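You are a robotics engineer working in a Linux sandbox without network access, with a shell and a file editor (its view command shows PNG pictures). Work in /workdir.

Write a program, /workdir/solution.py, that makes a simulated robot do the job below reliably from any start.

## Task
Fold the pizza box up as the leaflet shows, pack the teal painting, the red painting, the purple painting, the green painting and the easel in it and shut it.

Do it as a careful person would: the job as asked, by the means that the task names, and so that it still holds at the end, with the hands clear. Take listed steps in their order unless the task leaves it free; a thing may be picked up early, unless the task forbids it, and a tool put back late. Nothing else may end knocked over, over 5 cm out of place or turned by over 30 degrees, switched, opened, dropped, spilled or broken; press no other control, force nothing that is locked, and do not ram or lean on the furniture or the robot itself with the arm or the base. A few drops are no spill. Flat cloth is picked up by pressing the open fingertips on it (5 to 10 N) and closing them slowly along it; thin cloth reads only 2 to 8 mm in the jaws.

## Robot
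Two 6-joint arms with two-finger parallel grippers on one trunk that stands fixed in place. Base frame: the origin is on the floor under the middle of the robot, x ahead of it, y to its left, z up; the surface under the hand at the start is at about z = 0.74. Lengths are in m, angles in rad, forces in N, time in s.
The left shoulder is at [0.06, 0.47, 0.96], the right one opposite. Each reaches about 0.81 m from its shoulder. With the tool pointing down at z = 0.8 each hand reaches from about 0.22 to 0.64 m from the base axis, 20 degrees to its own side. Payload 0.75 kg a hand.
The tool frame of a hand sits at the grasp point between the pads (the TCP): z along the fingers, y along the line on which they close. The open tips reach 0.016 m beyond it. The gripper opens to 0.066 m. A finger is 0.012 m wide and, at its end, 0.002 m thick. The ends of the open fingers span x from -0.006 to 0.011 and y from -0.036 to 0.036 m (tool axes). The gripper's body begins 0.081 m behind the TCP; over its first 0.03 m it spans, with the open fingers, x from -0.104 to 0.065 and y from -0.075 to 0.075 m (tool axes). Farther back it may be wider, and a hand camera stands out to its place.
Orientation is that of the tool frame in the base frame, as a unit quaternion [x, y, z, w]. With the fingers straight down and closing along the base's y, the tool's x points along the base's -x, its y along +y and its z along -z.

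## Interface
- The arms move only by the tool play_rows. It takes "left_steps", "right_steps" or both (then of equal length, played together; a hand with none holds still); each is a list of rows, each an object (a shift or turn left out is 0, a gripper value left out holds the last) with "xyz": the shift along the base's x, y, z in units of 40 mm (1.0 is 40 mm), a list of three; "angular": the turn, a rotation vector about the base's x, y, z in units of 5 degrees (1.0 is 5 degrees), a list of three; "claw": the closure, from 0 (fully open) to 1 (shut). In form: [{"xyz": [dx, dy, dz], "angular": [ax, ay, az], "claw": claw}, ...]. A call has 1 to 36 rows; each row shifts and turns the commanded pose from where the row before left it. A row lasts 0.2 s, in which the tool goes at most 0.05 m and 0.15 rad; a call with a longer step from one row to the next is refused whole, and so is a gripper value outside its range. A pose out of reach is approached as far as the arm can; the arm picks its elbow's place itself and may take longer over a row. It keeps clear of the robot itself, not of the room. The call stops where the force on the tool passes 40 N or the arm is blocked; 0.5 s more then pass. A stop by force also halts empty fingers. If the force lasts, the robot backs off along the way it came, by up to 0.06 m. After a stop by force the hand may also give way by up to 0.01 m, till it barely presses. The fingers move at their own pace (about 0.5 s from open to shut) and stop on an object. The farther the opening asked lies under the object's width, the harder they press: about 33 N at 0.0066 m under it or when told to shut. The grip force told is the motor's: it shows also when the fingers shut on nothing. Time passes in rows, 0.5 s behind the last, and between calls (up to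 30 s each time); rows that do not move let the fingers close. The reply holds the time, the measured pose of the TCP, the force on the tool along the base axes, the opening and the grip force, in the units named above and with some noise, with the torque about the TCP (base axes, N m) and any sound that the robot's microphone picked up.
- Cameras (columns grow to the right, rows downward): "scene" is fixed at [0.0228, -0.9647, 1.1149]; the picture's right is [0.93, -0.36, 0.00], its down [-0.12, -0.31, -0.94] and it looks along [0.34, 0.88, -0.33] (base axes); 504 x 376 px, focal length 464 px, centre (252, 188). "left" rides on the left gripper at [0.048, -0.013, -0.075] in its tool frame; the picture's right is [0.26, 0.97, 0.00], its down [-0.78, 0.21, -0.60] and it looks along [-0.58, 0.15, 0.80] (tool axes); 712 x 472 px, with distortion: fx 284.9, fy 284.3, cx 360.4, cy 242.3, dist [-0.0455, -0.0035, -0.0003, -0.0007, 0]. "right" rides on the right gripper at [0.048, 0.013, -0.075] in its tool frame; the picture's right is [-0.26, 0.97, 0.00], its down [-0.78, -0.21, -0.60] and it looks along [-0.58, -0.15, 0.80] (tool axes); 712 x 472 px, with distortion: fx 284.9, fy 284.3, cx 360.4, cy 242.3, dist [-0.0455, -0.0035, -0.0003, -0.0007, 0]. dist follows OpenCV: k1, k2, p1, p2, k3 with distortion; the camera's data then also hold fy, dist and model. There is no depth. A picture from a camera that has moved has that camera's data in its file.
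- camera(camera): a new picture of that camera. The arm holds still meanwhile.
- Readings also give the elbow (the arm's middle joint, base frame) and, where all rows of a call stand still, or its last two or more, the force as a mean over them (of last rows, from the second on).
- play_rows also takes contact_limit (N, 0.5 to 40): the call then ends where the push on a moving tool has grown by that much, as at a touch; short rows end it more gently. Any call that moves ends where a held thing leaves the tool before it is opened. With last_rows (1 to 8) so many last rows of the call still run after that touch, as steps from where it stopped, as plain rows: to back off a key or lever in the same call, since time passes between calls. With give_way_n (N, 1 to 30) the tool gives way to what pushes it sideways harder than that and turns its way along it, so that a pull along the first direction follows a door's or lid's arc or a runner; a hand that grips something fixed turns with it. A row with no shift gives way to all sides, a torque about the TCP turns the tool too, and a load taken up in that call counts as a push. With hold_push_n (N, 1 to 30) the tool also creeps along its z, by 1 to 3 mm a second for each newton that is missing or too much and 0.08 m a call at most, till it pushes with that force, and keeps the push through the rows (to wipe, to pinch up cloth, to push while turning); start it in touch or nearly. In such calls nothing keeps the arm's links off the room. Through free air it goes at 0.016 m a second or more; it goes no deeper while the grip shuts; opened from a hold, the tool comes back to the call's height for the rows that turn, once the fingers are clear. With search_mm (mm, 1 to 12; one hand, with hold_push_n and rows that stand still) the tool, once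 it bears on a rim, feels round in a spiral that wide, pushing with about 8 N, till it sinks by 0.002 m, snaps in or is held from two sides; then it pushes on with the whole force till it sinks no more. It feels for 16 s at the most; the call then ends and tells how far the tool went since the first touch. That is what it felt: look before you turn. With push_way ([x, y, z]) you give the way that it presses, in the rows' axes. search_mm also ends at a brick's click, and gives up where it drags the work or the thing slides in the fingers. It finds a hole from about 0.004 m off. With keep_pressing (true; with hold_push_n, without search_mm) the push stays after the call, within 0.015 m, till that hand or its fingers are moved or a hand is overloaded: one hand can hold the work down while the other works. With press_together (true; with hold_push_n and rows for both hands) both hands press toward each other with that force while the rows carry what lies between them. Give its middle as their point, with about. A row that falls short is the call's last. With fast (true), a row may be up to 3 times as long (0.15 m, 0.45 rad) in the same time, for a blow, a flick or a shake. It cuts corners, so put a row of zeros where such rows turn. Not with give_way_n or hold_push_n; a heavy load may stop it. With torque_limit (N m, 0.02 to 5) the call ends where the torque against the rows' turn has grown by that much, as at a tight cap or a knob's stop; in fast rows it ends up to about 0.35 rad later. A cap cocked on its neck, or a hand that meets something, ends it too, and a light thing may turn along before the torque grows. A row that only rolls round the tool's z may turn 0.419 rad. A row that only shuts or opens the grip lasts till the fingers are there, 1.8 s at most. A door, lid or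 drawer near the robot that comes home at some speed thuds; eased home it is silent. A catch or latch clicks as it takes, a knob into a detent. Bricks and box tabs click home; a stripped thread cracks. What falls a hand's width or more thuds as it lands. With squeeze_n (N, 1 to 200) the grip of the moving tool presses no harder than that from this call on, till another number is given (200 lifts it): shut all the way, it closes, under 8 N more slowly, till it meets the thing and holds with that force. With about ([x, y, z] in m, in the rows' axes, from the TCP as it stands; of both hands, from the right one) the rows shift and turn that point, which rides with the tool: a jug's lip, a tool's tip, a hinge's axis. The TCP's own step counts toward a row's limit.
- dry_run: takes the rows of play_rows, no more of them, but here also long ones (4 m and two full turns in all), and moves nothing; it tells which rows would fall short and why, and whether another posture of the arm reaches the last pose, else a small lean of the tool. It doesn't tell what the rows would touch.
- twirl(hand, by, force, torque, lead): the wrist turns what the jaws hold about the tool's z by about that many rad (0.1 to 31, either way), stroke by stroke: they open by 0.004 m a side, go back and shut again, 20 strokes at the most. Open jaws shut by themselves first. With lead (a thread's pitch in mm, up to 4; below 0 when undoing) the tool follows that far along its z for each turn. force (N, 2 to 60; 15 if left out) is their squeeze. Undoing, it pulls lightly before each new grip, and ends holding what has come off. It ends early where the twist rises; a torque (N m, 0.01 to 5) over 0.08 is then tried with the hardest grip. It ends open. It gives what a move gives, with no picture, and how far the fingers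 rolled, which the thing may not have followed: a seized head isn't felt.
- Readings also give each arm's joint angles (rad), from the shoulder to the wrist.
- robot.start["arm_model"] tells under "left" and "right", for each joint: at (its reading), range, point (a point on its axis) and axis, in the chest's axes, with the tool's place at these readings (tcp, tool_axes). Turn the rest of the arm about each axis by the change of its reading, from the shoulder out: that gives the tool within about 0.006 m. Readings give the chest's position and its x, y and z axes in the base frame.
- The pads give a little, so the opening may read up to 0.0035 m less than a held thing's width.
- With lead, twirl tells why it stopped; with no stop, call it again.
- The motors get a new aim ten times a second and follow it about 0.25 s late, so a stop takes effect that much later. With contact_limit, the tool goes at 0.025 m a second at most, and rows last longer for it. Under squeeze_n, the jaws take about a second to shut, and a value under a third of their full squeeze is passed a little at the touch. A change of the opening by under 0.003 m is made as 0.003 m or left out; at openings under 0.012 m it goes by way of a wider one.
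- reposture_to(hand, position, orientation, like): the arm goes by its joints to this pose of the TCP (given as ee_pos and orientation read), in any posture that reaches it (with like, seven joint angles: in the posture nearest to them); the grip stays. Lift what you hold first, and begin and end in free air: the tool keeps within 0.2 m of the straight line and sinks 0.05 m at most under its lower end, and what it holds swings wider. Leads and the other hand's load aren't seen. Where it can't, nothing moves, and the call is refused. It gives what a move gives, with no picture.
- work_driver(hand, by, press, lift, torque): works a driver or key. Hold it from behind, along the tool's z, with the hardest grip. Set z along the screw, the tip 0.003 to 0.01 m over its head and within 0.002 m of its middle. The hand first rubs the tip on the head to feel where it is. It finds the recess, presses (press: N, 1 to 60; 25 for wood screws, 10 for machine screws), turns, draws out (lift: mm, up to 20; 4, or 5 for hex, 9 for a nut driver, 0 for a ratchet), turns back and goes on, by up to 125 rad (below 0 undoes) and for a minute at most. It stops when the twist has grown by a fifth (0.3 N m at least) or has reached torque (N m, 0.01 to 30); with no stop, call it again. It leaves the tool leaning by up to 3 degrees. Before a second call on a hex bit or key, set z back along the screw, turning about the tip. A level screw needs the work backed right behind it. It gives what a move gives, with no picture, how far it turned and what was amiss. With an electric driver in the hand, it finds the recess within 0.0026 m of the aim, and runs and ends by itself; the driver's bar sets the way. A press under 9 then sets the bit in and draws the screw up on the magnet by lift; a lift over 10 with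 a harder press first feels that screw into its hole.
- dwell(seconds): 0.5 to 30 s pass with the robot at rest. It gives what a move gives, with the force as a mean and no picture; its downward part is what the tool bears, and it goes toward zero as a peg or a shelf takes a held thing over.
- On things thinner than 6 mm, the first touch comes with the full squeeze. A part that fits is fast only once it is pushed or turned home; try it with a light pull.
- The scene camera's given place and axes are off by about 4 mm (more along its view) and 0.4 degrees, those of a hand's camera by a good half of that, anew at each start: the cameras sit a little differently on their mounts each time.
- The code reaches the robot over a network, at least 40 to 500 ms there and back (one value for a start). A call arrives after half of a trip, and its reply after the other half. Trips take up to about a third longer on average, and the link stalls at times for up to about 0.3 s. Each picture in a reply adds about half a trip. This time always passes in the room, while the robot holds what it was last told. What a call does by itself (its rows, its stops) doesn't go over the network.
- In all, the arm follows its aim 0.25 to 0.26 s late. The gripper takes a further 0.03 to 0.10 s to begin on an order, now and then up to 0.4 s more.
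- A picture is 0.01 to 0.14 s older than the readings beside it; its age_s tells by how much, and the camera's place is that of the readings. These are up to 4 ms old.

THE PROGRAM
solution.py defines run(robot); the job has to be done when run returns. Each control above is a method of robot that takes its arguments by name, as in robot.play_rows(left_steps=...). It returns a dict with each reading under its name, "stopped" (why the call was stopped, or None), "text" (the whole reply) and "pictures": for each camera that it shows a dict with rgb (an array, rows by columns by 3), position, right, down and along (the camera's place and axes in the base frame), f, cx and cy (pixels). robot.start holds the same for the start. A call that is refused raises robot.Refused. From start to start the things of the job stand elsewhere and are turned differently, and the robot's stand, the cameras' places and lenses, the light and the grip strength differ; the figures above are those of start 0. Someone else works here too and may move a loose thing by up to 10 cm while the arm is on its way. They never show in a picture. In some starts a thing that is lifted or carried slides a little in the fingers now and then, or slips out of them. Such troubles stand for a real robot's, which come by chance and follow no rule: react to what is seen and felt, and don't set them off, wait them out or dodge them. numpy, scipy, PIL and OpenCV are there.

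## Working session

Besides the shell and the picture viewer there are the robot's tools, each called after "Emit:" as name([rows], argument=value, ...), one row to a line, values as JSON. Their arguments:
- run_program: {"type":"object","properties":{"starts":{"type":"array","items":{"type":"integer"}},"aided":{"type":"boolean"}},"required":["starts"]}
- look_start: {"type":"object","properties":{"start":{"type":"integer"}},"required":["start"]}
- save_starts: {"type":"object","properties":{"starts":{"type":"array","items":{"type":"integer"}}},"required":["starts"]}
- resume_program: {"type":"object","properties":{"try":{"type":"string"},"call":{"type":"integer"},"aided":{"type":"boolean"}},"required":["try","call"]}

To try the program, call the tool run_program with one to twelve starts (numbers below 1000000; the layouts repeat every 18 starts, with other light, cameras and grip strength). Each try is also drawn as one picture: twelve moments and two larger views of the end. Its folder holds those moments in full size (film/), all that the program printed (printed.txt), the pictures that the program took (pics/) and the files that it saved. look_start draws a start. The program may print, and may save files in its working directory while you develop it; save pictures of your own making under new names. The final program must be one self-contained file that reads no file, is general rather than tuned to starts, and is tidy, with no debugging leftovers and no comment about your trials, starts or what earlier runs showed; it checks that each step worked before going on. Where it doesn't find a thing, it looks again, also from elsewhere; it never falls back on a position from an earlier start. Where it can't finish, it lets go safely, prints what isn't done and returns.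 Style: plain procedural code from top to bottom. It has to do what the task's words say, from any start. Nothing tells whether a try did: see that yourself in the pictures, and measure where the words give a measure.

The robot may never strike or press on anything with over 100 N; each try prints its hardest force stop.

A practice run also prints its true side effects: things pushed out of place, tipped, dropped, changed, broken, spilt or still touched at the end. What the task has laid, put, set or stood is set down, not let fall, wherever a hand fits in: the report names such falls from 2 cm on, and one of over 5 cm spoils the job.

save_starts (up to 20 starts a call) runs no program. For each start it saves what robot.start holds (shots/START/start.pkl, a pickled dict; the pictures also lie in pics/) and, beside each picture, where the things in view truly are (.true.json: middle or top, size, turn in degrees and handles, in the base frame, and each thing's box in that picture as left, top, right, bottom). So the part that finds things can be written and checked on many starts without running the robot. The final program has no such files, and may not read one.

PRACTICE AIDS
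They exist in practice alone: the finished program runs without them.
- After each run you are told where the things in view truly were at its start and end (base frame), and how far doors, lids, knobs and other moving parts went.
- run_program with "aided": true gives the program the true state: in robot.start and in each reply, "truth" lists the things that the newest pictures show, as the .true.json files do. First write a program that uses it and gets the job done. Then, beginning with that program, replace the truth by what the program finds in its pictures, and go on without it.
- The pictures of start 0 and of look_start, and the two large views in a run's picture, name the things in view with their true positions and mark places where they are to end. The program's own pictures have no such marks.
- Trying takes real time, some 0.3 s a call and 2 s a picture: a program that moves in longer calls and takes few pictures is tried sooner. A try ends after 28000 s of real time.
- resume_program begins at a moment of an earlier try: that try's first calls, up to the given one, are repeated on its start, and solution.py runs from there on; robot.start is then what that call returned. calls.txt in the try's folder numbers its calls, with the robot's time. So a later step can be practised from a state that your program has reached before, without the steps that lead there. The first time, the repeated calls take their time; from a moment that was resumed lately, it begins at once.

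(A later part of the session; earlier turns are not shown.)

```bash
cd /workdir; cat src/c_survey.py
```

```text
# ---------------------------------------------------------------- long moves

def other_hand(hand):
    return HANDS[hand == "left"]


def intrusion(arm, q, other, box):
    """How far (m) an arm is inside the margins around the other arm, the box, the table, the leaflet and the body."""
    middles, radii = balls_of(arm, q)
    radii = np.r_[0.04, radii[1:]]
    heights = middles[:, 2] - TABLE
    gaps = np.array([gap_between((middles, radii), other) - 0.02, gap_between((middles, radii), box),
                     (heights - radii).min() - 0.03, (middles[:10, 0] - radii[:10]).min() - BODY_X + 0.02,
                     np.maximum(0.85 * (LEAFLET_X - middles[:, 0]) + 0.5 * heights - radii, middles[:, 1] - 0.05).min()])
    return np.maximum(0.02 - gaps, 0).sum()


def raised(arm, q, height):
    """The joints with the hand higher up, and drawn toward the shoulder as far as that takes."""
    pos, rot = chain(arm, q)[:2]
    for pull in (0, 0.4, 0.8, 1.5):
        joints, miss = solve_joints(arm, pos + height * (EZ - pull * unit((pos - arm.points[1]) * [1, 1, 0])), rot, q)
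        if miss < 0.001 and joints[2] > 0.45:
            return joints
    return q


def joint_route(arm, stations):
    """Joint angles, a row apart, along straight lines through the stations."""
    route = []
    for a, b in zip(stations, stations[1:]):
        count = 1 + int(max(np.abs(b - a).max() / 0.11, np.linalg.norm(chain(arm, b)[0] - chain(arm, a)[0]) / 0.03))
        route += list(np.linspace(a, b, count + 1)[1:])
    last = route[-2] if len(route) > 1 else stations[0]
    return route[:-1] + [last + share * (route[-1] - last) for share in (0.6, 0.9, 1)]


def swing(job, hand, point):
    """A long move through free air, over whatever is in the way, and straight in the joints so that the wrist never flips."""
    arm = job.arms[hand]
    start, (end, miss) = true_joints(arm), solve_joints(arm, point.pos, point.rot, posture_for(arm, point.pos, point.rot))
    if miss > 0.003:
        raise Failed("the %s arm cannot reach %s" % (hand, np.round(point.pos, 3)))
    box = np.zeros((1, 3)) if job.place is None else placed(SKIN, stacked_frames(job.place, job.folds))
    obstacles, routes = (balls_now(job, other_hand(hand)), (box, np.full(len(box), 0.005))), []
    for level in (0, 0.87, 0.92, 0.97, 1.03):
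        ups = [raised(arm, q, level - chain(arm, q)[0][2]) if chain(arm, q)[0][2] < level else None for q in (start, end)]
        route = joint_route(arm, [start] + [q for q in ups if q is not None] + [end])
        routes.append((sum(intrusion(arm, q, *obstacles) + 0.0005 for q in route), route))
    route = min(routes, key=lambda option: option[0])[1]
    if not play(job, {hand: [pose(*chain(arm, q)[:2], point.opening) for q in route]}):
        raise Failed("the %s arm was stopped on its way" % hand)


# ---------------------------------------------------------------- finding the blank, calibrating

def make_job(robot):
    return SimpleNamespace(robot=robot, reply=robot.start, arms={hand: make_arm(robot.start, hand) for hand in HANDS},
                           folds=dict.fromkeys(CREASES, 0.0), matches=[], places=[], place=None, board=None)


def in_box(job, *coordinates):
    """Base-frame point for box coordinates in mm."""
    rot, origin = box_frame(job.place)
    return origin + rot @ mm(*coordinates)


def viewpoint(target, distance, heading, pitch, opening=0.0, roll=0.0):
    """A pose whose camera sees the target above the fingertips. The tool is turned by heading about the
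    vertical; at pitch 0 it points down, above 0 it points toward where the camera looks."""
    rot = deg(EZ, heading) @ deg(EY, -pitch) @ deg(EX, roll) @ DOWN
    return pose(target - rot @ (distance * unit([-0.3, 0, 0.95]) + [0.048, 0, -0.075]), rot, opening)


def park(job, hand):
    side = 1 if hand == "left" else -1
    swing(job, hand, pose([0.33, side * 0.42, 1.02], DOWN))


def view_from(job, hand, point):
    """Takes a picture from a viewpoint, which is drawn toward the middle of the arm's reach as far as need be."""
    arm = job.arms[hand]
    middle = np.array([0.4, 0.5 * arm.points[1][1], point.pos[2]])
    options = [pose(point.pos + share * (middle - point.pos), point.rot, point.opening) for share in np.linspace(0, 1, 21)]
    swing(job, hand, max(options, key=lambda option: min(ease_of(arm, [option]), 0.1)))
    return look(job, hand)


def calibrate_from(job, hand, point):
    """Takes one picture of the flat blank for the calibration."""
    if ease_of(job.arms[hand], [point]) < -1.04:
        return False
    match = match_blank(view_from(job, hand, point), job.place, sure=sum(m.view.camera == hand for _, m in job.matches) >= 3)
    if match:
        job.matches.append((len(job.places) - 1, match))
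        fit_flaws(job)
    return match is not None


def find_blank(job):
    views = []
    for x, y in ((0.36, -0.28), (0.36, -0.12), (0.36, -0.45), (0.44, -0.28)):
        views.append(view_from(job, "right", pose([x, y, 1.0], deg(EY, 12) @ DOWN, 0.0)))
        place = search_flat(views, [panel.outline for panel in PANELS.values()])[1]
        match = match_blank(views[-1], place, sure=False)
        if match and match.count > 150:
            job.places.append(place)
            job.matches.append((len(job.places) - 1, match))
            return fit_flaws(job)
    raise Failed("the flat box was not found")


def calibrate(job, hand, sights, wanted):
    """With the flat blank as the pattern, finds how an arm's readings are off."""
    for _ in range(2):
        good = 0
        for x, y, distance, heading, pitch, roll in sights:
            good += calibrate_from(job, hand, viewpoint(in_box(job, x, y, 0), distance, heading, pitch, roll=roll))
            if good == wanted:
                break
        if good >= 4:
            return
        park(job, "left")
        find_blank(job)
    raise Failed("the flat box could not be measured")


def find_board(job):
    views = []
    for x, y in ((0.37, 0.05), (0.42, 0.28), (0.3, 0.15), (0.5, 0.18)):
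        views.append(view_from(job, "left", pose([x, y, 1.0], DOWN, JAW)))
        if len(views) > 1:
            score, job.board = search_flat(views, [BOARD[:2] * [[1, 1], [1, -1], [-1, -1], [-1, 1]] / 2],
                                           placed(SKIN, stacked_frames(job.place, job.folds)))
            print("board", score, job.board * [1e3, 1e3, 57.3])
            if score > 0.5:
                return
    raise Failed("the board with the paintings was not found")


def survey(job):
    """Finds the blank and the board, and calibrates both arms."""
    park(job, "left")
    find_blank(job)
    calibrate(job, "right", ((0, -40, 0.30, 60, 0, 0), (0, 60, 0.24, 100, 15, 0), (0, 100, 0.22, 40, 10, 20),
                             (0, 80, 0.22, 0, 25, 0), (0, 20, 0.24, -20, -15, -20), (0, -120, 0.24, -80, 10, 0),
                             (0, -220, 0.22, -120, -10, 0), (0, -200, 0.24, -30, 10, 20), (0, 0, 0.26, 150, -15, 0)), 9)
    park(job, "right")
    calibrate(job, "left", ((0, 100, 0.3, -60, 10, 0), (0, 120, 0.24, -100, 20, 0), (0, 120, 0.22, -20, 10, -25),
                            (0, 130, 0.22, -70, 35, 0), (0, 150, 0.24, -130, 10, 20), (0, 150, 0.22, 20, 0, -30),
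                            (0, 130, 0.24, -55, 42, 0), (0, 150, 0.26, -90, 35, -10), (0, 150, 0.26, -30, 30, -30),
                            (0, 150, 0.26, -110, 30, 25), (0, 160, 0.3, -70, 25, 0)), 7)
    find_board(job)
    park(job, "left")


def off_board(job, points):
    """How far points lie outside the board's outline (below 0: on the board)."""
    beyond = np.abs((points[..., :2] - job.board[:2]) @ turn(EZ, job.board[2])[:2, :2]) - BOARD[:2] / 2
    return np.linalg.norm(np.maximum(beyond, 0), axis=-1) + np.minimum(beyond.max(axis=-1), 0)


# ---------------------------------------------------------------- measuring the box

def best_fit(job, views, places, guesses, free):
    fits = [fit_box(views, place, {**job.folds, **guess}, free, (32, 16, 8, 4, 3)) for place in places for guess in guesses]
    return max(fits, key=lambda fit: fit.score - 5 * sum(max(-3 - fit.folds[name], 0) for name in free))


def adopt(job, fit):
    job.place, job.folds = fit.place, {name: max(angle, 0.0) for name, angle in fit.folds.items()}


def overview(job, guesses=({},), free=None):
    """Looks at the whole box from above, and searches for it if it is not where it was."""
    views = []
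    for x, y, heading in ((0, -70, 0), (0, -40, 60), (0, -120, -50), (60, 0, 20)):
        views.append(view_from(job, "right", viewpoint(in_box(job, x, y, 0), 0.36, heading, 0, JAW)))
        fit = best_fit(job, views, [job.place], guesses, free or {})
        if fit.share < 0.7:
            fit = best_fit(job, views, [job.place] + likely_places(views, job.place, job.folds), guesses, free or {})
        report(job, "overview", fit, free)
        if fit.share > 0.75 - 0.05 * len(views) and fit.count > 100:
            return adopt(job, fit)
    raise Failed("the box was not found")


def locate(job, hover, guesses=({},), free=None):
    """Measures the box from a pose close over the work. hover gives that pose; guesses are for the folds named in free."""
    for attempt in range(4):
        swing(job, "right", hover())
        fit = best_fit(job, [look(job, "right")], [job.place], guesses, free or {})
        report(job, "locate", fit, free)
        if fit.share > 0.72 - 0.08 * attempt and fit.count > 35 and fit.doubt[:2].max() < 0.004:
            shift = np.linalg.norm(fit.place[:2] - job.place[:2])
            adopt(job, fit)
            if shift < 0.025:
                return
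        else:
            overview(job, guesses, free)
    raise Failed("the box could not be measured")
```

```bash
cd /workdir; cat src/e_fold.py
```

```text
# ---------------------------------------------------------------- folding flaps

WIDTHS = {"side": 0.0482, "wing": 0.0392, "flap": 0.0407, "front": 0.0481, "top": 0.0067, "inner": 0.0463}


def ray(angle):
    return np.array([np.cos(np.radians(angle)), np.sin(np.radians(angle))])


def edge_of(job, name):
    """Distance and angle, seen from a flap's crease, of the edge by which the flap is lifted."""
    names = {"top": ("top", "inner"), "front": ("front", "top")}.get(name, (name,))
    angles = np.cumsum([job.folds[part] for part in names])
    edge = sum(WIDTHS[part.split()[-1]] * ray(angle) for part, angle in zip(names, angles))
    return np.linalg.norm(edge), np.degrees(np.arctan2(edge[1], edge[0]))


def crease_frame(job, name, along):
    """At a point of a crease (along: mm in the flat blank): the point on the card's inner face, the direction
    out toward the panel as if it were not folded, and the parent's inner normal."""
    panel = PANELS[name]
    rot, shift = panel_frames(job.place, job.folds)[panel.parent]
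    point = panel.pivot + np.abs(panel.axis) * along / 1000 + [0, 0, CARD / 2]
    return rot @ point + shift, rot @ np.cross(EZ, panel.axis), rot[:, 2]


def across(out, up, lean, sign, pitch=0.0, skew=0.0):
    """Tool rotation with the jaws closing along out (the tool's y times sign), the hand leaning inward by lean
    and along the crease by pitch. skew turns the low corner of the outer fingertip inward."""
    rot = deg(up, -skew * sign * np.sign(pitch)) @ np.column_stack([np.cross(sign * out, -up), sign * out, -up])
    return deg(np.cross(out, up), lean) @ rot @ deg(EY, pitch)


def tip_lever(rot, finger, opening):
    """From the TCP to the inner edge of a fingertip (finger: +1 or -1 along the tool's y), where that is lowest."""
    return rot @ [0.004 - 0.005 * np.clip(rot[2, 0] / 0.1, -1, 1), finger * opening / 2, TIP]


def by_finger(point, rot, finger, opening, force=np.zeros(3)):
    """The pose that puts a fingertip at a point, where it pushes with a force."""
    lever = tip_lever(rot, finger, opening)
    return pose(point - lever, rot, opening, np.r_[force, np.cross(lever, force)])


def bend_for(rest):
    """How far a crease has to be bent to come to rest at an angle."""
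    return rest / 0.66 + 11


def jaw_for(width, inset, angle, lean):
    """The opening at which the outer finger holds a flap at an angle, the inner one standing inset from the crease."""
    angle, lean = np.radians([angle, lean])
    edge = np.array([inset + width * np.cos(angle) + CARD / 2 * np.sin(angle),
                     width * np.sin(angle) - CARD / 2 * (1 + np.cos(angle))])
    by_edge = edge @ [np.cos(lean), np.sin(lean)] - 0.087 * max(edge @ [-np.sin(lean), np.cos(lean)], 0)
    if angle - lean < 1:
        return by_edge
    return max(by_edge, (CARD / 2 * (1 + np.cos(angle)) + inset * np.sin(angle)) / np.sin(angle - lean))


def stance(job, name, along, inset, hold):
    """Where the right hand's inner fingertip stands on a flap's parent, the outer one being beyond the flap."""
    crease, out, up = crease_frame(job, name, along)
    return SimpleNamespace(tip=crease - inset * out, out=out, up=up, hold=hold, trim=0.0, drag=0.0, lean=0.0)


def at(stand, lean, opening, press=0.0, push=0.0, height=0.0, roll=0):
    """The pose in a stance; the hand presses down and pushes inward with the given forces. roll: the lean's trend."""
    force = -(min(press - roll * stand.drag, press + 3, 24) + stand.trim * min(press / 10, 1)) * stand.up - push * stand.out
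    height += 0.002 * np.sin(np.radians(max(lean, 0)))     # the fingertip rolls onto its back edge
    return by_finger(stand.tip + height * stand.up, across(stand.out, stand.up, lean, *stand.hold, 4), -stand.hold[0],
                     opening, force)


def anchor(job, stand):
    """Moves the stance to where the inner fingertip has come to stand, and notes the hand's lean."""
    arm = job.arms["right"]
    pos, rot = true_pose(arm)
    slip = pos + tip_lever(rot, -stand.hold[0], arm.opening) - stand.tip
    stand.tip = stand.tip + slip - (slip @ stand.up) * stand.up
    stand.lean = np.degrees(np.arctan2(rot[:, 2] @ stand.out, -rot[:, 2] @ stand.up))


def trim(job, stand, press):
    """Corrects the downward force of a roll by the reading, which has to stay clear of the robot's force stop."""
    force = job.arms["right"].force
    wanted = min(press - stand.drag, np.sqrt(max(28 ** 2 - force[:2] @ force[:2], 300)))
    stand.trim = np.clip(stand.trim + (0.4 if wanted > force[2] else 0.8) * (wanted - force[2]), -14, 10)


def best_hold(job, paths_for, pitches=(0, -10, 10, -20, 20, -30, 30), other=None, hand="right"):
    """The way round of the jaws and the least pitch of the hand that leave the arm room, and that room."""
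    options = []
    for pitch in pitches:
        for sign in (1, -1):
            room = ease_of(job.arms[hand], paths_for((sign, pitch)), other)
            options.append((min(room, 0.12) - abs(pitch) / 300 + room / 100, (sign, pitch), room))
        if max(options)[2] > 0.12:
            break
    return max(options)[1:]


def with_jaws(path, opening=None, less=0.0):
    """The same poses with another jaw command."""
    return [pose(p.pos, p.rot, max(p.opening - less, 0) if opening is None else opening, p.wrench) for p in path]


def late_jaws(path):
    """The jaws answer sooner than the arm, so they get their commands a row later."""
    return [pose(p.pos, p.rot, q.opening, p.wrench) for p, q in zip(path + path[-1:], path[:1] + path)]


def press_down(job, stand, lean, opening, press, clear):
    """Sets the inner fingertip on the parent."""
    above, ways = at(stand, lean, opening, height=0.005), [at(stand, lean, opening, height=h) for h in (clear, clear / 2)]
    for way in ways:
        way.pos += min(clear / 6, 0.008) * stand.out
    move(job, "right", *ways, above, step=0.01)
    settle(job, "right", above)
    move(job, "right", at(stand, lean, opening), *[at(stand, lean, opening, press)] * 2, step=0.004, free=False)
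    stand.drag = friction_at(job.arms["right"], stand.tip, at(stand, 5, opening), at(stand, 20, opening))[2]


def let_go(job, stand, lean, opening, clear):
    """Lets a flap spring back while the inner fingertip still holds the box down, and lifts the hand off."""
    arm = job.arms["right"]
    for _ in range(2):
        press = 6 if job.reply["stopped"] else 15
        anchor(job, stand)
        start = at(stand, stand.lean, min(arm.opening + 0.003, JAW), press, roll=-1)
        path = [start] + between(start, at(stand, lean, opening, press - 2, roll=-1), 0.0025)
        if play(job, {"right": late_jaws(path + between(path[-1], at(stand, lean, opening), 0.005))}, free=False):
            break
    pos, rot = true_pose(arm)
    move(job, "right", pose(pos + 0.003 * EZ, rot, arm.opening), pose(pos + clear * unit(EZ - rot[:, 2]), rot, arm.opening),
         step=0.012, squeeze_n=200)


def span_of(width, inset, angle, lean):
    """The opening, and the flap's angle, after a roll to lean if the flap's edge does not slip on the finger."""
    lean, rise = np.radians(lean), width * np.sin(np.radians(angle))
    bend = np.arcsin(min((rise + inset * np.sin(lean)) / width, 0.93))
    return inset * np.cos(lean) + width * np.cos(bend), np.degrees(bend + lean)


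def pry_stroke(job, name, along, hold, stages):
    """Lifts a flap that lies flat, or nearly: the outer fingertip takes its edge along by friction.
    stages: (lean, squeeze) of the parts of the roll. Returns how far the flap was bent."""
    arm, (width, angle), lean, press, push = job.arms["right"], edge_of(job, name), -3.0, 24, 4
    stand = stance(job, name, along, JAW - 0.004 - width * np.cos(np.radians(angle)), hold)
    press_down(job, stand, lean, JAW, 8, width * np.sin(np.radians(angle)) + 0.012)
    stand.tip = stand.tip - 0.003 * stand.out
    play(job, {"right": with_jaws([at(stand, lean, JAW - 0.005, 8, 3)] * 4, JAW - 0.007)}, free=False, squeeze_n=8)
    anchor(job, stand)
    for share in (0.6, 0.85, 1):
        play(job, {"right": with_jaws([at(stand, lean, arm.opening, share * press, share * push)] * 2, JAW - 0.007)}, free=False)
        stand.trim -= max(arm.force[2] - share * press - 1, 0)
    inset, bent = arm.opening - width * np.cos(np.radians(angle)), angle
    for end, squeeze in stages:
        path = [at(stand, k, span_of(width, inset, angle, k + 3)[0], press, push, roll=min((k + 3) / 2, 1))
                for k in np.r_[lean, lean, np.arange(lean, end, 1.0 if end < 15 else 1.4), end, end, end]]
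        done = play(job, {"right": with_jaws(path, less=0.014)}, free=False, squeeze_n=squeeze)
        if not done or arm.opening < path[-1].opening - 0.011:
            say2(job, "slip %d" % end)
            break
        trim(job, stand, 28)
        lean, bent = end, span_of(width, arm.opening - width * np.cos(np.radians(angle)), angle, end + 3)[1]
    else:
        path = [at(stand, k, arm.opening, 16, 2, roll=-1) for k in np.linspace(lean, lean / 3, 6)]
        play(job, {"right": with_jaws(path, arm.opening - 0.004)}, free=False, squeeze_n=6)
    let_go(job, stand, lean / 3, JAW, 0.045)
    return bent


def lift_stroke(job, name, along, hold):
    """One fingertip presses on the parent, the other finger lies against the flap's edge, and the hand rolls inward."""
    arm, (width, angle), lean, press = job.arms["right"], edge_of(job, name), 40, 18
    rise, inset = width * np.sin(np.radians(angle)), min(JAW - 0.005 - jaw_for(width, 0, angle, 0), 0.024)
    opening = min(jaw_for(width, inset, angle, 0) + 0.005, JAW)
    stand = stance(job, name, along, inset, hold)
    press_down(job, stand, -1, opening, press - 3, rise + 0.012)
    play(job, {"right": with_jaws([at(stand, -1, opening - 0.004, press, 2)] * 5, opening - 0.012)}, free=False, squeeze_n=6)
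    inset = arm.opening - width * np.cos(np.radians(angle))
    path = [at(stand, k, span_of(width, inset, angle, k)[0], press, 3, roll=np.clip(k / 2, 0, 1))
            for k in np.r_[-1, np.arange(0, lean + 1, 2.5)]]
    path = [pose(p.pos, p.rot, p.opening - np.interp(index, [5, 12], [0.006, 0.003]), p.wrench) for index, p in enumerate(path)]
    play(job, {"right": path}, free=False, squeeze_n=10)
    say2(job, "lift %.0f" % (path[-1].opening * 1e3))
    let_go(job, stand, lean - 15, min(max(inset + width + 0.002, arm.opening + 0.004), JAW), 0.05)


def hook_stroke(job, name, along, hold, goal, wait=0):
    """With one fingertip on the parent, the other pulls the standing flap over to the goal angle."""
    (width, angle), lean, press = edge_of(job, name), 42, 18
    inset = min(JAW - 0.005 - jaw_for(width, 0, angle, 0), width + 0.002)
    opening = min(jaw_for(width, inset, angle, 0) + 0.005, JAW)
    stand = stance(job, name, along, inset, hold)
    press_down(job, stand, 0, opening, press, width + 0.012)
    stages = [(lean * min(1.3 * t, 1), angle + t * (goal - angle), t < 0.8) for t in np.linspace(0, 1, 25)[1:]]
    path = [at(stand, k, min(jaw_for(width, inset, bent, k), opening), press, roll=roll) for k, bent, roll in stages]
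    play(job, {"right": late_jaws(path)}, free=False)
    while wait > 0:
        take_reply(job, job.robot.dwell(seconds=min(wait, 30)))
        wait -= 30
    say2(job, "hook %.0f op %.1f" % (goal, path[-1].opening * 1e3))
    let_go(job, stand, 15, min(jaw_for(width, inset, 68, 15), JAW), 0.06)


def roll_hold(job, name, along, inset, lean, opening, **options):
    """best_hold for a stroke that rolls the hand to a lean."""
    def trial(hold):
        stand = stance(job, name, along, inset, hold)
        return [at(stand, 0, JAW, height=0.08), at(stand, -4, JAW), at(stand, lean, opening)]

    return best_hold(job, trial, **options)


def next_stroke(job, name, along, tries, goal):
    """The hold and the stroke that suit the angle at which a flap rests. tries: strokes that did not move it."""
    (width, angle), firm = edge_of(job, name), 0.55 / edge_of(job, name)[0] * (1, 1.2, 0.85, 1.35)[tries % 4]
    if angle < 3.5:
        for count in (5, 4):
            stages = ((0.5, 0.75 * firm), (7, firm), (14, firm), (22, 0.88 * firm), (31, 0.7 * firm))[:count]
            hold, room = roll_hold(job, name, along, 0.062 - width, stages[-1][0], 0.056, pitches=(0,))
            if room > 0:
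                break
        return hold, room, lambda: pry_stroke(job, name, along, hold, stages)
    if angle < 18:
        hold, room = roll_hold(job, name, along, 0.062 - width, 32, 0.054)
        stages = (2, 0.6 * firm), (11, 0.8 * firm), (21, 0.7 * firm), (32, 0.55 * firm)
        return hold, room, lambda: pry_stroke(job, name, along, hold, stages)
    if angle < 42:
        hold, room = roll_hold(job, name, along, 0.02, 40, 0.045)
        return hold, room, lambda: lift_stroke(job, name, along, hold)
    hold, room = roll_hold(job, name, along, width - 0.005, 42, 0.02)
    return hold, room, lambda: hook_stroke(job, name, along, hold, goal, 4)


def moved(job, place, **folds):
    """The job as it would be with the box at another place, or folded otherwise."""
    return SimpleNamespace(**{**vars(job), "place": np.array(place, float), "folds": {**job.folds, **folds}})


def flap_room(job, name, along):
    """The arm's room in the worst of the strokes that raise a flap."""
    return min(next_stroke(moved(job, job.place, **{name: angle}), name, along, 0, 0)[1] for angle in (0, 10, 30, 60))


def locate_flap(job, name, along):
    """Measures the box and the angle of a flap from above the place of the next stroke."""
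    def hover():
        return at(stance(job, name, along, 0.012, next_stroke(job, name, along, 0, 0)[0]), 0, JAW, height=0.09)

    loose = {side: 2.0 for side in ("far side", "near side") if job.folds[side] > 45 and job.folds["front"] < 45}
    locate(job, hover, [{name: angle} for angle in ((3, 15, 30) if name == "top" else (5, 30, 55, 85))], {**loose, name: 25})
    return edge_of(job, name)[1]


def raise_flap(job, name, along, target, home=None):
    """Lifts a flap in strokes, and over-bends it, until it rests at the target angle.
    home: where to carry the box if the arm has no room."""
    goal, last, tries, hooks = bend_for(target) + 12, -9, 0, 0
    for _ in range(16):
        angle = locate_flap(job, name, along)
        if angle > target - 4 - 2 * max(hooks - 1, 0) and (hooks or target < 60):
            return
        hold, room, stroke = next_stroke(job, name, along, tries, goal)
        if room < 0.02 and home is not None and np.abs((job.place - home) / [0.008, 0.02, 0.05]).max() > 1:
            carry_box(job, home)
            continue
        tries = tries + 1 if angle < last + 2 else 0
        goal += min(target - angle, 4) / 0.66 if hooks else 0
        hold, room, stroke = next_stroke(job, name, along, tries, goal)
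        print("--", name, hold, round(room, 2))
        if room < -0.1:
            raise Failed("the %s is out of reach" % name)
        last, hooks = angle, hooks + (angle >= 42)
        swing(job, "right", at(stance(job, name, along, 0.012, hold), 0, JAW, height=0.09))
        stroke()
    raise Failed("the %s did not stay up" % name)


def on_panel(job, name, along, angle, reach, hold, opening, press=0.0):
    """The pose with the jaws on either face of a flap at an angle, the fingertips reach from the crease."""
    crease, out, up = crease_frame(job, name, along)
    rot = across(out, up, angle - 90, *hold)
    radial = reach * (np.cos(np.radians(angle)) * out + np.sin(np.radians(angle)) * up)
    lever = rot @ [0.004, 0, TIP]
    return pose(crease - up * CARD / 2 + radial - lever, rot, opening, np.r_[-press * EZ, np.cross(lever - radial, -press * EZ)])


def clear_of_board(job, place, front):
    """A place, moved away from the board until the box is clear of it up to the y of front in the box frame."""
    place, rim = np.array(place, float), np.array([(x, y, 0) for x in np.linspace(-0.105, 0.105, 22) for y in (front - 0.05, front)])
    while off_board(job, rim @ box_frame(place)[0].T + box_frame(place)[1]).min() < 0:
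        place[1] -= 0.002
    return place


def carry_box(job, place):
    """Takes the box by a standing side wall and slides it to a place (x, y, yaw)."""
    name = "far side" if job.folds["far side"] > 60 else "near side"
    width, angle = edge_of(job, name)[0], np.clip(job.folds[name], 75, 95)
    front = placed(SKIN, stacked_frames(np.zeros(3), job.folds))[:, 1].max() + 0.01
    stops = [moved(job, clear_of_board(job, job.place + t * (place - job.place), front)) for t in (0.25, 0.5, 0.75)] + [moved(job, place)]

    def grip(stop, hold, opening, reach=width - 0.02):
        return on_panel(stop, name, -20, angle, reach, hold, opening)

    hold, room = best_hold(job, lambda hold: [grip(job, hold, 0, width + 0.02)] + [grip(stop, hold, 0) for stop in [job] + stops])
    for _ in range(3):
        locate(job, lambda: grip(job, hold, JAW, width + 0.045))
        move(job, "right", grip(job, hold, 0.05, width + 0.015), grip(job, hold, 0.045), step=0.012)
        play(job, {"right": [grip(job, hold, 0.0)] * 8}, free=False, squeeze_n=25)
        held = job.arms["right"].opening > 0.001
        if held:
            move(job, "right", *[grip(stop, hold, 0.0) for stop in stops], step=0.01, free=False)
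            job.place = np.array(place, float)
        move(job, "right", grip(job, hold, 0.04), grip(job, hold, 0.04, width + 0.03), step=0.01, squeeze_n=200)
        if held:
            return
    raise Failed("the box could not be taken by its wall")


def hold_down(job, hand, tip, press, tilts, headings=(0,)):
    """Presses the box to the table with the shut fingertips. The hand leans back, toward its shoulder turned by a heading."""
    def point(tilt, heading, height, force=0):
        away = tip - job.arms[hand].points[1]
        rot = deg(EZ, np.degrees(np.arctan2(away[1], away[0])) + heading) @ deg(EY, -tilt) @ DOWN
        return by_finger(tip + height * EZ, rot, 0, 0.0, -force * EZ)

    hold = max(((tilt, heading) for tilt in tilts for heading in headings),
               key=lambda hold: min(ease_of(job.arms[hand], [point(*hold, 0.06), point(*hold, 0)]), 0.1))
    swing(job, hand, point(*hold, 0.06))
    move(job, hand, point(*hold, 0.005), step=0.012)
    move(job, hand, point(*hold, 0), point(*hold, 0, press), step=0.004, free=False)
    say2(job, "hold %s" % (hold,), hand)


def lift_off(job, hand, height=0.08):
    arm = job.arms[hand]
    pos, rot = true_pose(arm)
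    move(job, hand, pose(pos + 0.002 * EZ, rot, arm.opening), pose(pos + height * EZ, rot, arm.opening), step=0.012)


def on_ear(job, name, angle, sign, opening, depth):
    """The pose with the jaws on either face of an ear at an angle, the fingertips depth below its upper edge.
    The hand is upright, and so draws the side wall upright."""
    side, end = (1 if "far" in name else -1), (1 if "front" in name else -1)
    rot, angle = box_frame(job.place)[0], np.radians(angle)
    radial = rot @ [-side * np.sin(angle), end * np.cos(angle), 0]
    tip = in_box(job, side * 97.5, end * 88.2, 47.8) + 0.031 * radial - depth * EZ
    return by_finger(tip, np.column_stack([-sign * radial, sign * np.cross(EZ, radial), -EZ]), 0, opening)


def fold_ear(job, name, goal):
    """Takes an ear by its faces and turns it in to the goal angle, and back to where it will rest. Tells if it was held."""
    arm, start = job.arms["right"], job.folds[name]
    room, sign = max((ease_of(arm, [on_ear(job, name, start, sign, 0, -0.04)] + [
        on_ear(job, name, angle, sign, 0, 0.016) for angle in np.linspace(start, goal, 5)], balls_now(job, "left")), sign)
        for sign in (1, -1))
    print("--", name, sign, round(room, 2))
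    if room < -0.3:
        raise Failed("the %s is out of reach" % name)
    swing(job, "right", on_ear(job, name, start, sign, 0.05, -0.04))
    move(job, "right", on_ear(job, name, start, sign, 0.05, 0.016), step=0.012)
    play(job, {"right": [on_ear(job, name, start, sign, 0.0, 0.016)] * 6}, free=False, squeeze_n=25)
    play(job, {"right": [on_ear(job, name, angle, sign, 0.0, 0.016) for angle in np.r_[np.arange(start, goal, 5), goal, goal]]},
         free=False)
    take_reply(job, job.robot.dwell(seconds=3))
    say2(job, "turned")
    held = arm.opening > 0.001
    play(job, {"right": [on_ear(job, name, angle, sign, 0.0, 0.016) for angle in np.r_[np.arange(goal, 85, -6), 85]]
               + [on_ear(job, name, 83, sign, 0.024, 0.016)] * 3}, free=False, squeeze_n=200)
    move(job, "right", on_ear(job, name, 83, sign, 0.024, -0.04), step=0.012)
    job.folds[name] = 84.0 if held else start
    return held


def folding_place(job):
    return clear_of_board(job, (0.398, -0.25, np.radians(-3)), 0.222)


def near_place(job, place):
    return np.abs((job.place - place) / [0.012, 0.015, 0.07]).max() < 1


def fold_sides(job):
    """Both side walls up. The first is folded where the blank lies; by it the box is carried to a better place."""
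    first, along = max(((name, along) for along in (0, 40, -40) for name in ("far side", "near side")),
                       key=lambda choice: min(flap_room(job, *choice), 0.15) - abs(choice[1]) / 800)
    raise_flap(job, first, along, 80)
    if not near_place(job, folding_place(job)):
        carry_box(job, folding_place(job))
    raise_flap(job, "near side" if first == "far side" else "far side", 0, 80, folding_place(job))


def fold_ears(job):
    """All four ears in, while the left hand holds the blank down."""
    if not near_place(job, folding_place(job)):
        carry_box(job, folding_place(job))
    for names, tip, heading in ((("far front ear", "far back ear", "near back ear"), (-50, 172), 0), (("near front ear",), (72, 182), -15)):
        for _ in range(3):
            todo = [name for name in names if job.folds[name] < 70]
            if not todo:
                break
            overview(job, free={"far side": 2, "near side": 2, **{name: 10 for name in todo}})
            park(job, "right")
            hold_down(job, "left", in_box(job, *tip, 3), 15, (30, 35, 40, 43), (heading, heading / 2))
            for name in todo:
                fold_ear(job, name, 145)
            lift_off(job, "left")
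            park(job, "left")
        if any(job.folds[name] < 70 for name in names):
            raise Failed("an ear could not be folded in")
```

```bash
cd /workdir; cat src/f_hem.py src/g_lid.py; cat dev/x32.py
```

```text
# ---------------------------------------------------------------- the front wall

def on_inner(front, top, inner, reach):
    """(y, z) in the box frame of a point on the inner wall's outer face, reach from its crease."""
    angles = np.cumsum([front, top, inner])
    return (mm(91.5, 1.5) + WIDTHS["front"] * ray(angles[0]) + WIDTHS["top"] * ray(angles[1]) + reach * ray(angles[2])
            + CARD / 2 * ray(angles[2] - 90))


def nudge(job, heading, tilt, point, way, force):
    """The left hand's pose with its shut fingertips at (y, z) in the box frame, pushing toward the angle way."""
    box_rot = box_frame(job.place)[0]
    rot, push = box_rot @ deg(EZ, heading - 90) @ deg(EY, -tilt) @ DOWN, box_rot @ np.r_[0, ray(way)]
    lever = rot @ [0.004 + 0.006 * np.clip(push @ rot[:, 0] / 0.3, -1, 1), 0, TIP]
    return pose(in_box(job, -60, *(1000 * point)) - lever, rot, 0.0, np.r_[force * push, np.cross(lever, force * push)])


def plough(job, heading, tilt):
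    """The left hand's way to the inner wall's edge, and on from there: it gets under the edge, pushes the front wall up
    and lays the inner wall over the ears, ending at the given tilt."""
    rest = np.array([job.folds["top"], job.folds["inner"]])
    bent, inner = rest * [1.35, 1.3] + [8, 7], rest[1] * 1.6 + 12

    def nose(front, folds, depth, ahead):
        return on_inner(front, *folds, WIDTHS["inner"]) - depth * ray(max(front + sum(folds), 72)) - [ahead, 0]

    edge = on_inner(0, *rest, WIDTHS["inner"])
    way = [(39, np.array([edge[0] + gap, z]), 180, 0) for gap, z in ((0.03, 0.07), (0.012, 0.02), (0.006, max(edge[1] - 0.004, 0.009)))]
    path = [(39, nose(0, rest + t * (bent - rest), 0.004, 0.001 + 0.001 * t), 180, 2) for t in np.linspace(0, 1, 4)]
    for front in range(3, 91, 3):
        tip = nose(front, bent, np.interp(front, [0, 20, 70], [0.004, 0.008, 0.02]), np.interp(front, [0, 60], [0.002, 0]))
        path.append((np.interp(front, [10, 80], [39, tilt]), tip, max(front + sum(bent) + 90, 162), 3))
    for top in np.r_[np.arange(bent[0], 90, 4), 90]:
        path.append((tilt, on_inner(90, top, inner, 0.026), min(190 + top + inner, 270), min(4 + (top - bent[0]) / 2, 9)))
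    path += [(tilt, on_inner(90, 90, angle, 0.026), 270, 11) for angle in np.linspace(inner, max(inner, 20), 3)]
    return [[nudge(job, heading, *stage) for stage in stages] for stages in (way, path)]


def plough_hold(job):
    """The left hand's heading and tilt that leave its arm room, and that room."""
    options = []
    for tilt in (40, 48, 56):
        for heading in (15, 0):
            way, path = plough(job, heading, tilt)
            options.append((ease_of(job.arms["left"], way + path[::4] + path[-1:]), (heading, tilt)))
            if options[-1][0] > 0.12:
                return options[-1][::-1]
    return max(options)[::-1]


def straddle(job, hold, angle, gap, press, height=0.0):
    """The right hand's pose with one fingertip on the inner wall, which has turned by angle in all, and the other
    finger before the front wall."""
    tip, lean = on_inner(90, 90, angle - 180, 0.036), np.interp(angle, [190, 225], [-3, 10])
    stand, span = stance(job, "front", 45, 0, hold), mm(93, 50) - tip
    stand.tip = in_box(job, 45, *(1000 * tip))
    opening = max(span @ ray(lean) - 0.087 * max(span @ ray(lean + 90), 0), span[0] / ray(lean)[0]) + gap
    return at(stand, lean, opening, press, height=height)


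def straddle_hold(job, other=None):
    return best_hold(job, lambda hold: [straddle(job, hold, 190, 0.012, 0, 0.04), straddle(job, hold, 215, 0, 0),
                                        straddle(job, hold, 270, 0, 0)], (10, 0, 20), other)


def lay_over(job):
    """While the right hand holds the floor down, the left one lays the inner wall over the ears and keeps it there.
    Tells if its fingertips have come to rest on that wall."""
    hold, room = plough_hold(job)
    print("plough", hold, room)
    way, path = plough(job, *hold)
    hold_down(job, "right", in_box(job, -35, -30, 3), 22, (20,))
    swing(job, "left", way[0])
    move(job, "left", *way[1:], step=0.012)
    settle(job, "left", way[-1])
    say2(job, "start", "left")
    play(job, {"left": path}, free=False)
    say2(job, "over", "left")
    lift_off(job, "right", 0.09)
    return fingertip(job, "left", 0)[1] > 0.048


def squeeze_wall(job):
    """The right hand takes the inner wall over from the left, and draws it against the front wall."""
    def turning(first, last, gaps, press):
        return {"right": [straddle(job, hold, angle, np.interp(angle, [first, last - 5], gaps), min(angle - 185, press))
                          for angle in np.r_[np.arange(first, last, 3), last, last]]}

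    hold, room = straddle_hold(job, balls_now(job, "left"))
    print("straddle", hold, room)
    swing(job, "right", straddle(job, hold, 190, 0.012, 0, 0.04))
    move(job, "right", straddle(job, hold, 190, 0.012, 0, 0.008), step=0.012)
    play(job, turning(190, 211, (0.01, 0), 8), free=False, squeeze_n=25)
    say2(job, "211")
    pos, rot = true_pose(job.arms["left"])
    move(job, "left", pose(pos + 0.01 * EZ, rot, 0), pose(pos + 0.02 * EZ - 0.06 * rot[:, 2], rot, 0), step=0.012)
    play(job, turning(211, 271, (-0.002, -0.002), 8), free=False)
    play(job, {"right": with_jaws([straddle(job, hold, 270, 0, 8)] * 5, 0)}, free=False, squeeze_n=200)
    say2(job, "shut")
    pos, rot = true_pose(job.arms["right"])
    play(job, {"right": [pose(pos, rot, opening) for opening in (0.014, 0.02, 0.03, 0.045, 0.045)]}, free=False)
    lift_off(job, "right")


def press_tabs(job, along):
    """Presses on the top of the front wall, so that the tabs go into their slots. Tells if a click was heard."""
    def point(height, force=0):
        rot = box_frame(job.place)[0] @ deg(EY, -15) @ deg(EZ, 90) @ DOWN
        return by_finger(in_box(job, along, 86, 52) + height * EZ, rot, 0, 0.0, -force * EZ)

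    swing(job, "right", point(0.04))
    move(job, "right", point(0.006), step=0.012)
    settle(job, "right", point(0.006))
    heard = False
    for force in (10, 19, 26):
        done = move(job, "right", point(0, force), step=0.004, free=False)
        say2(job, "tabs %d" % force)
        heard |= "click" in job.reply["text"]
        if not done or job.arms["right"].force[2] > 28:
            break
    lift_off(job, "right", 0.05)
    return heard


def locate_front(job):
    """Measures the box, and whether its front wall stands, has sprung back or still lies."""
    def hover():
        return at(stance(job, "front", 0, 0.0, straddle_hold(job)[0]), 0, JAW, height=0.11)

    guesses = [dict(front=90, top=85, inner=95), dict(front=60, top=55, inner=40), dict(front=35, top=35, inner=15),
               dict(front=0, top=30, inner=5)]
    locate(job, hover, guesses, dict(front=10, top=8, inner=8))


def fold_front(job):
    """The front wall up, and its top and the inner wall rolled over the ears until the tabs sit in their slots."""
    raise_flap(job, "top", 0, 29, folding_place(job))
    checkpoint(job, "top")
    carry_box(job, clear_of_board(job, (0.372, -0.235, 0), 0.191))
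    locate_flap(job, "top", 0)
    if not lay_over(job):
        raise Failed("the front wall did not come up")
    job.folds.update({"front": 90.0, "top": 55.0, "inner": 35.0})
    squeeze_wall(job)
    job.folds.update({name: 89.5 for name in ("front", "top", "inner", "far side", "near side", "far front ear", "near front ear")})
    park(job, "left")
    locate_front(job)
    if job.folds["front"] < 78:
        raise Failed("the front wall sprang back")
    job.folds.update(front=89.5, top=89.5, inner=90.0)
    if not any(press_tabs(job, along) for along in (0, 50, -50)):
        raise Failed("the tabs did not click into their slots")


# ---------------------------------------------------------------- the lid

def on_lid(back, lid, reach, inside=0.0):
    """(y, z) in the box frame of a point of the lid, reach from its crease."""
    return mm(-91.5, 1.5) + 0.0481 * ray(180 - back) + reach * ray(180 - back - lid) + inside * ray(90 - back - lid)


def shared(angle):
    """How the back wall's crease and the lid's share a turn of the lid."""
    lid = max(min(angle / 3, 13), angle - 89)
    return angle - lid, lid


def lift_lid(job, end):
    """Pinches the lid's flap and lifts the lid, so that it stays far enough off the table to get behind it."""
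    out, flap = -box_frame(job.place)[0][:, 1], job.folds["flap"]

    def grip(angle, hold, opening, reach=0.018):
        point = on_lid(*shared(angle), 0.174) + reach * ray(180 - angle - flap)
        return by_finger(in_box(job, 0, *(1000 * point)), across(out, EZ, flap - 90 + 0.95 * angle, *hold), 0, opening)

    start = job.folds["back"] + job.folds["lid"]
    hold, room = best_hold(job, lambda hold: [grip(start, hold, 0, 0.08)] + [grip(a, hold, 0) for a in np.linspace(start, end, 5)],
                           other=balls_now(job, "left"))
    swing(job, "right", grip(start, hold, 0.03, 0.08))
    move(job, "right", grip(start, hold, 0.03), step=0.012)
    play(job, {"right": [grip(start, hold, 0)] * 8}, free=False, squeeze_n=25)
    play(job, {"right": [grip(a, hold, 0) for a in np.arange(start + 2, end + 1, 2)]}, free=False)
    take_reply(job, job.robot.dwell(seconds=3))
    say2(job, "lifted")
    play(job, {"right": [grip(a, hold, 0) for a in np.arange(end, 29, -3)]}, free=False)
    play(job, {"right": [grip(30, hold, 0.04)] * 3}, free=False, squeeze_n=200)
    move(job, "right", grip(30, hold, 0.04, 0.08), step=0.012)


def behind_lid(job, angle, hold, back_off=0.02, push=2.0, opening=0.0, folds=None):
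    """The pose with the right hand's front fingertip on the lid's outer face, back_off from its end.
    While the lid is low, the lid's end rides on the finger's slope instead."""
    rot = box_frame(job.place)[0]
    lean = np.interp(angle, [64, 110, 160], [50, 22, 15])
    tip = on_lid(*(folds or shared(angle)), 0.1755, -CARD / 2) - back_off * ray(min(180 - angle, 66 + lean)) - mm(2, 0)
    return by_finger(in_box(job, 0, *(1000 * tip)), across(-rot[:, 1], EZ, -lean, *hold), -hold[0], opening,
                     push * rot @ np.r_[0, ray(90 - angle)])


def get_behind_lid(job, hold):
    back = -box_frame(job.place)[0][:, 1]
    point = behind_lid(job, job.folds["back"] + job.folds["lid"], hold, push=0, folds=(job.folds["back"], job.folds["lid"]))
    swing(job, "right", pose(point.pos + 0.05 * back + 0.1 * EZ, point.rot, 0.0))
    move(job, "right", pose(point.pos + 0.035 * back, point.rot, 0.0), point, step=0.012)


def fingertip(job, hand, finger):
    """(y, z) in the box frame of a fingertip's inner edge."""
    pos, rot = true_pose(job.arms[hand])
    box_rot, origin = box_frame(job.place)
    return (box_rot.T @ (pos + tip_lever(rot, finger, job.arms[hand].opening) - origin))[1:]


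def astride(job, hold, angle, forward, down):
    """The right hand's pose with one fingertip behind the back wall and the other on the lid, which stands at an angle."""
    box_rot, lean = box_frame(job.place)[0], 42.5 - 0.88 * (angle - 150)
    rot, force = across(-box_rot[:, 1], EZ, -lean, *hold), down * box_rot @ np.r_[0, ray(90 - angle)]
    point = by_finger(in_box(job, 0, -94, 34), rot, hold[0], 0.063, forward * box_rot[:, 1])
    point.wrench = point.wrench + np.r_[force, np.cross(tip_lever(rot, -hold[0], 0.063), force)]
    return point


def from_front(job, hold, tip, opening=0.0, force=(0, 0), lean=42):
    """The left hand's pose, leaning out over the front wall, with the lower fingertip at (y, z) in the box frame."""
    box_rot = box_frame(job.place)[0]
    return by_finger(in_box(job, 0, *(1000 * tip)), across(box_rot[:, 1], EZ, -lean, *hold), hold[0], opening,
                     box_rot @ np.r_[0, force])


def on_flap(angle, flap):
    """(y, z) of the point of the flap's outer face where the finger pushes it, the lid standing at an angle."""
    return on_lid(86, angle - 86, 0.174) + 0.023 * ray(180 - angle - flap) - CARD / 2 * ray(90 - angle - flap)


def push_lid_over(job):
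    """The right hand gets behind the lid and pushes it over, coming down to its hinge; returns its hold."""
    def point(angle, hold):
        back_off = np.interp(angle, [85, 130, 148], [0.02, 0.07, 0.125])
        return behind_lid(job, angle, hold, back_off, 0.28 / (0.1755 - back_off), np.interp(angle, [100, 140], [0, 0.063]))

    start = job.folds["back"] + job.folds["lid"]
    hold, room = best_hold(job, lambda hold: [point(angle, hold) for angle in np.linspace(start, 148, 9)]
                           + [astride(job, hold, angle, 0, 0) for angle in (150, 180)], other=balls_now(job, "left"))
    print("push", hold, room)
    get_behind_lid(job, hold)
    play(job, {"right": [point(angle, hold) for angle in np.r_[np.arange(start + 1, 130, 1.5), 130:149]]}, free=False)
    move(job, "right", astride(job, hold, 150, 1, 6), step=0.005, free=False)
    return hold


def tuck_flap(job, left, right):
    """The left hand takes the lid by its corner, bends the flap in against the right hand, and leads it into the box."""
    rest, heel, lead = job.folds["flap"], fingertip(job, "right", right[0])[0], np.zeros(2)
    pos, rot = true_pose(job.arms["left"])
    ready = from_front(job, left, on_flap(150, rest) + mm(8, 12), 0.031)
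    move(job, "left", pose(pos + 0.003 * EZ, rot, 0.0), from_front(job, left, mm(135, 70)),
         from_front(job, left, mm(135, 150), 0.031), ready, step=0.012)
    settle(job, "left", ready); tell(job, "ready", left, right)
    stages = np.array([(148, rest - 4), (155, rest + 4), (158, 82), (160, 96), (162, 102), (167, 102), (172, 101), (173, 100)])
    for last, stage in zip(stages, stages[1:]):
        paths, shift = {"left": [], "right": []}, [fingertip(job, "right", right[0])[0] - heel, 0]
        for angle, flap in np.vstack([np.linspace(last, stage, 3 + int(np.abs((stage - last) / [1, 3]).max()))[1:], stage]):
            push = 9 * np.clip((flap - rest) / 40, 0, 1)
            paths["left"].append(from_front(job, left, on_flap(angle, flap) + shift + lead, 0.031, push * ray(90 - angle - flap) - [0, 1.5]))
            paths["right"].append(astride(job, right, 150, 1 + 0.7 * push, np.interp(angle, [150, 160], [6, 2])))
        play(job, paths, free=False)
        miss = on_flap(*stage) + [fingertip(job, "right", right[0])[0] - heel, 0] - fingertip(job, "left", left[0])
        lead = np.clip(lead + 0.6 * miss, -0.012, 0.012)
        tell(job, "%d/%d" % tuple(stage), left, right)
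    play(job, {"right": [astride(job, right, angle, 5, np.interp(angle, [160, 174], [2, 9])) for angle in range(152, 178, 2)]},
         free=False)
    tell(job, "held", left, right)
    tip = fingertip(job, "left", left[0])
    play(job, {"left": path_through(job, "left", [from_front(job, left, tip + mm(*step), 0.036) for step in ((12, 4), (24, 14))], 0.004),
               "right": [astride(job, right, *stage) for stage in np.linspace((176, 5, 9), (180, 1, 12), 5)]}, free=False)
    tell(job, "let go", left, right)
    job.place = job.place + np.r_[box_frame(job.place)[0][:2, 1] * (fingertip(job, "right", right[0])[0] - heel + 0.003), 0]
    move(job, "left", from_front(job, left, mm(100, 110), 0.036), from_front(job, left, mm(62, 100)), step=0.012)
    move(job, "left", from_front(job, left, mm(62, 70), 0, (0, -4)), from_front(job, left, mm(62, 53), 0, (0, -14)), step=0.004, free=False)
    tell(job, "pressed", left, right)


def shut_box(job):
    left, room = best_hold(job, lambda hold: [from_front(job, hold, mm(*tip)) for tip in ((135, 150), (60, 100), (60, 50))], hand="left")
    print("left", left, room)
    swing(job, "left", from_front(job, left, mm(84, 130)))
    move(job, "left", from_front(job, left, mm(84, 57)), step=0.012)
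    settle(job, "left", from_front(job, left, mm(84, 57)))
    move(job, "left", from_front(job, left, mm(84, 52)), from_front(job, left, mm(84, 52), 0, (-2, -16)), step=0.004, free=False)
    say2(job, "anchor", "left")
    right = push_lid_over(job)
    tuck_flap(job, left, right)
    pos, rot = true_pose(job.arms["right"])
    back = -box_frame(job.place)[0][:, 1]
    move(job, "right", pose(pos + 0.01 * back + 0.005 * EZ, rot, JAW), pose(pos + 0.03 * back + 0.08 * EZ, rot, JAW), step=0.012)
    take_reply(job, job.robot.dwell(seconds=3))
    lift_off(job, "left", 0.1)
    tell(job, "off", left, right)
def raise_lid(job):
    hold_down(job,'left',in_box(job,-30,5,3),15,30)
    lift_lid(job,74); job.place, job.folds = gauged(job); say2(job,'released')
    a0=job.folds['back']+job.folds['lid']
    hold,room=best_hold(job,lambda h:[behind_lid(job,a,h,0) for a in np.linspace(a0,99,6)],other=balls_now(job,'left')); print(hold,room)
    get_behind_lid(job,hold,0)
    play(job,{'right':[behind_lid(job,k,hold,0) for k in np.arange(a0+2,100,2)]},free=False); say2(job,'99')
    take_reply(job,job.robot.dwell(seconds=3))
    play(job,{'right':[behind_lid(job,k,hold,0,push=0) for k in np.arange(98,30,-3)]},free=False); say2(job,'down')
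    pos,rot=true_pose(job.arms['right']); move(job,'right',pose(pos-0.04*box_frame(job.place)[0][:,1]+0.03*EZ,rot,0))
    lift_off(job,'left',0.1); checkpoint(job,'raised')
def close(job):
    L=job.arms['left']; R=box_frame(job.place)[0]; XL=-15; X=15
    def anchor_pose(h,f=0): return leaning(L,in_box(job,XL,88,51)+h*EZ,45,force=-f*EZ,heading=np.degrees(job.place[2])-90)
    hold_down(job,'left',in_box(job,XL,88,51),18,45,np.degrees(job.place[2])-90)
    job.place, job.folds = gauged(job); a0=job.folds['back']+job.folds['lid']
    S=lambda k: np.interp(k,[85,130,148],[0.02,0.07,0.125]); O=lambda k: np.interp(k,[100,140],[0,0.063])
    P=lambda k: 0.28/(0.1755-S(k)) if k>80 else 2
    def straddle(k,h,push=6): return behind_lid(job,k,h,X,0.125,push,0.063,43-(k-150)*0.55)
    hold,room=best_hold(job,lambda h:[behind_lid(job,a,h,X,S(a),0,O(a)) for a in np.linspace(a0,148,9)]+[straddle(150,h),straddle(172,h)],other=balls_now(job,'left')); print(hold,room)
    get_behind_lid(job,hold,X)
    for a,b in ((a0,100),(100,130),(130,148)):
        play(job,{'right':[behind_lid(job,k,hold,X,S(k),P(k),O(k)) for k in np.arange(a+1,b+0.1,1.5 if b<135 else 1)]},free=False); say2(job,'%d'%b)
    move(job,'right',straddle(150,hold),step=0.005,free=False); say2(job,'straddle')
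    f0=job.folds['flap']; pre=on_flap(job,XL,150,f0,0.024,0,0.01)
    pos,rot=true_pose(L); move(job,'left',pose(pos+0.003*EZ,rot,0),pose(pos+0.01*EZ+0.04*R[:,1],rot,0),pose(pre.pos+0.03*R[:,1],pre.rot,0),pre,step=0.012); settle(job,'left',pre); say2(job,'pre','left')
    F=lambda f: np.clip((f-f0)/40,0,1)*10
    for a,b in ((f0-10,75),(75,90),(90,101)):
        play(job,{'left':[on_flap(job,XL,np.interp(f,[f0,101],[150,156]),f,0.024,F(f)) for f in np.r_[np.arange(a,b,2.5),b]]},free=False); say2(job,'f%d'%b,'left')
    for a,b in ((156,163),(163,169)):
        ks=np.arange(a+1,b+0.1,1)
        play(job,{'left':[on_flap(job,XL,k,101,0.024,10) for k in ks],'right':[straddle(k-2,hold) for k in ks]},free=False); say2(job,'a%d'%b,'left')
    play(job,{'right':[straddle(k,hold,8) for k in np.arange(168,176)]},free=False); say2(job,'175')
    pos,rot=true_pose(L); move(job,'left',pose(pos+0.003*EZ+0.01*R[:,1],rot,0),pose(pos+0.01*EZ-0.06*rot[:,2],rot,0),step=0.008); say2(job,'left off')
    lift_off(job,'right',0.08); say2(job,'right off'); job.place=gauged(job)[0]
    hold_down(job,'right',in_box(job,0,55,57),12,10); say2(job,'pressed'); take_reply(job,job.robot.dwell(seconds=4))
    lift_off(job,'right',0.1); say2(job,'off'); take_reply(job,job.robot.dwell(seconds=20)); look(job,'right'); say2(job,'20s')
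def experiment(job):
    DEV.max_stops=1; look(job,'scene')
    job.place, job.folds = gauged(job)
    carry_box(job,'far side',-20,np.array([0.385,-0.15,0.1])); locate(job,'right')
    for name,along in (('near wing',-225),('far wing',-225)):
        hold,room=roll_hold(job,name,along,0.04,42,0.01)
        swing(job,'right',at(stance(job,name,along,0.012,hold),0,JAW,height=0.09)); locate(job,'right')
        hook_stroke(job,name,along,hold,162,4)
    locate(job,'right'); checkpoint(job,'wings')
    raise_lid(job); close(job)
```

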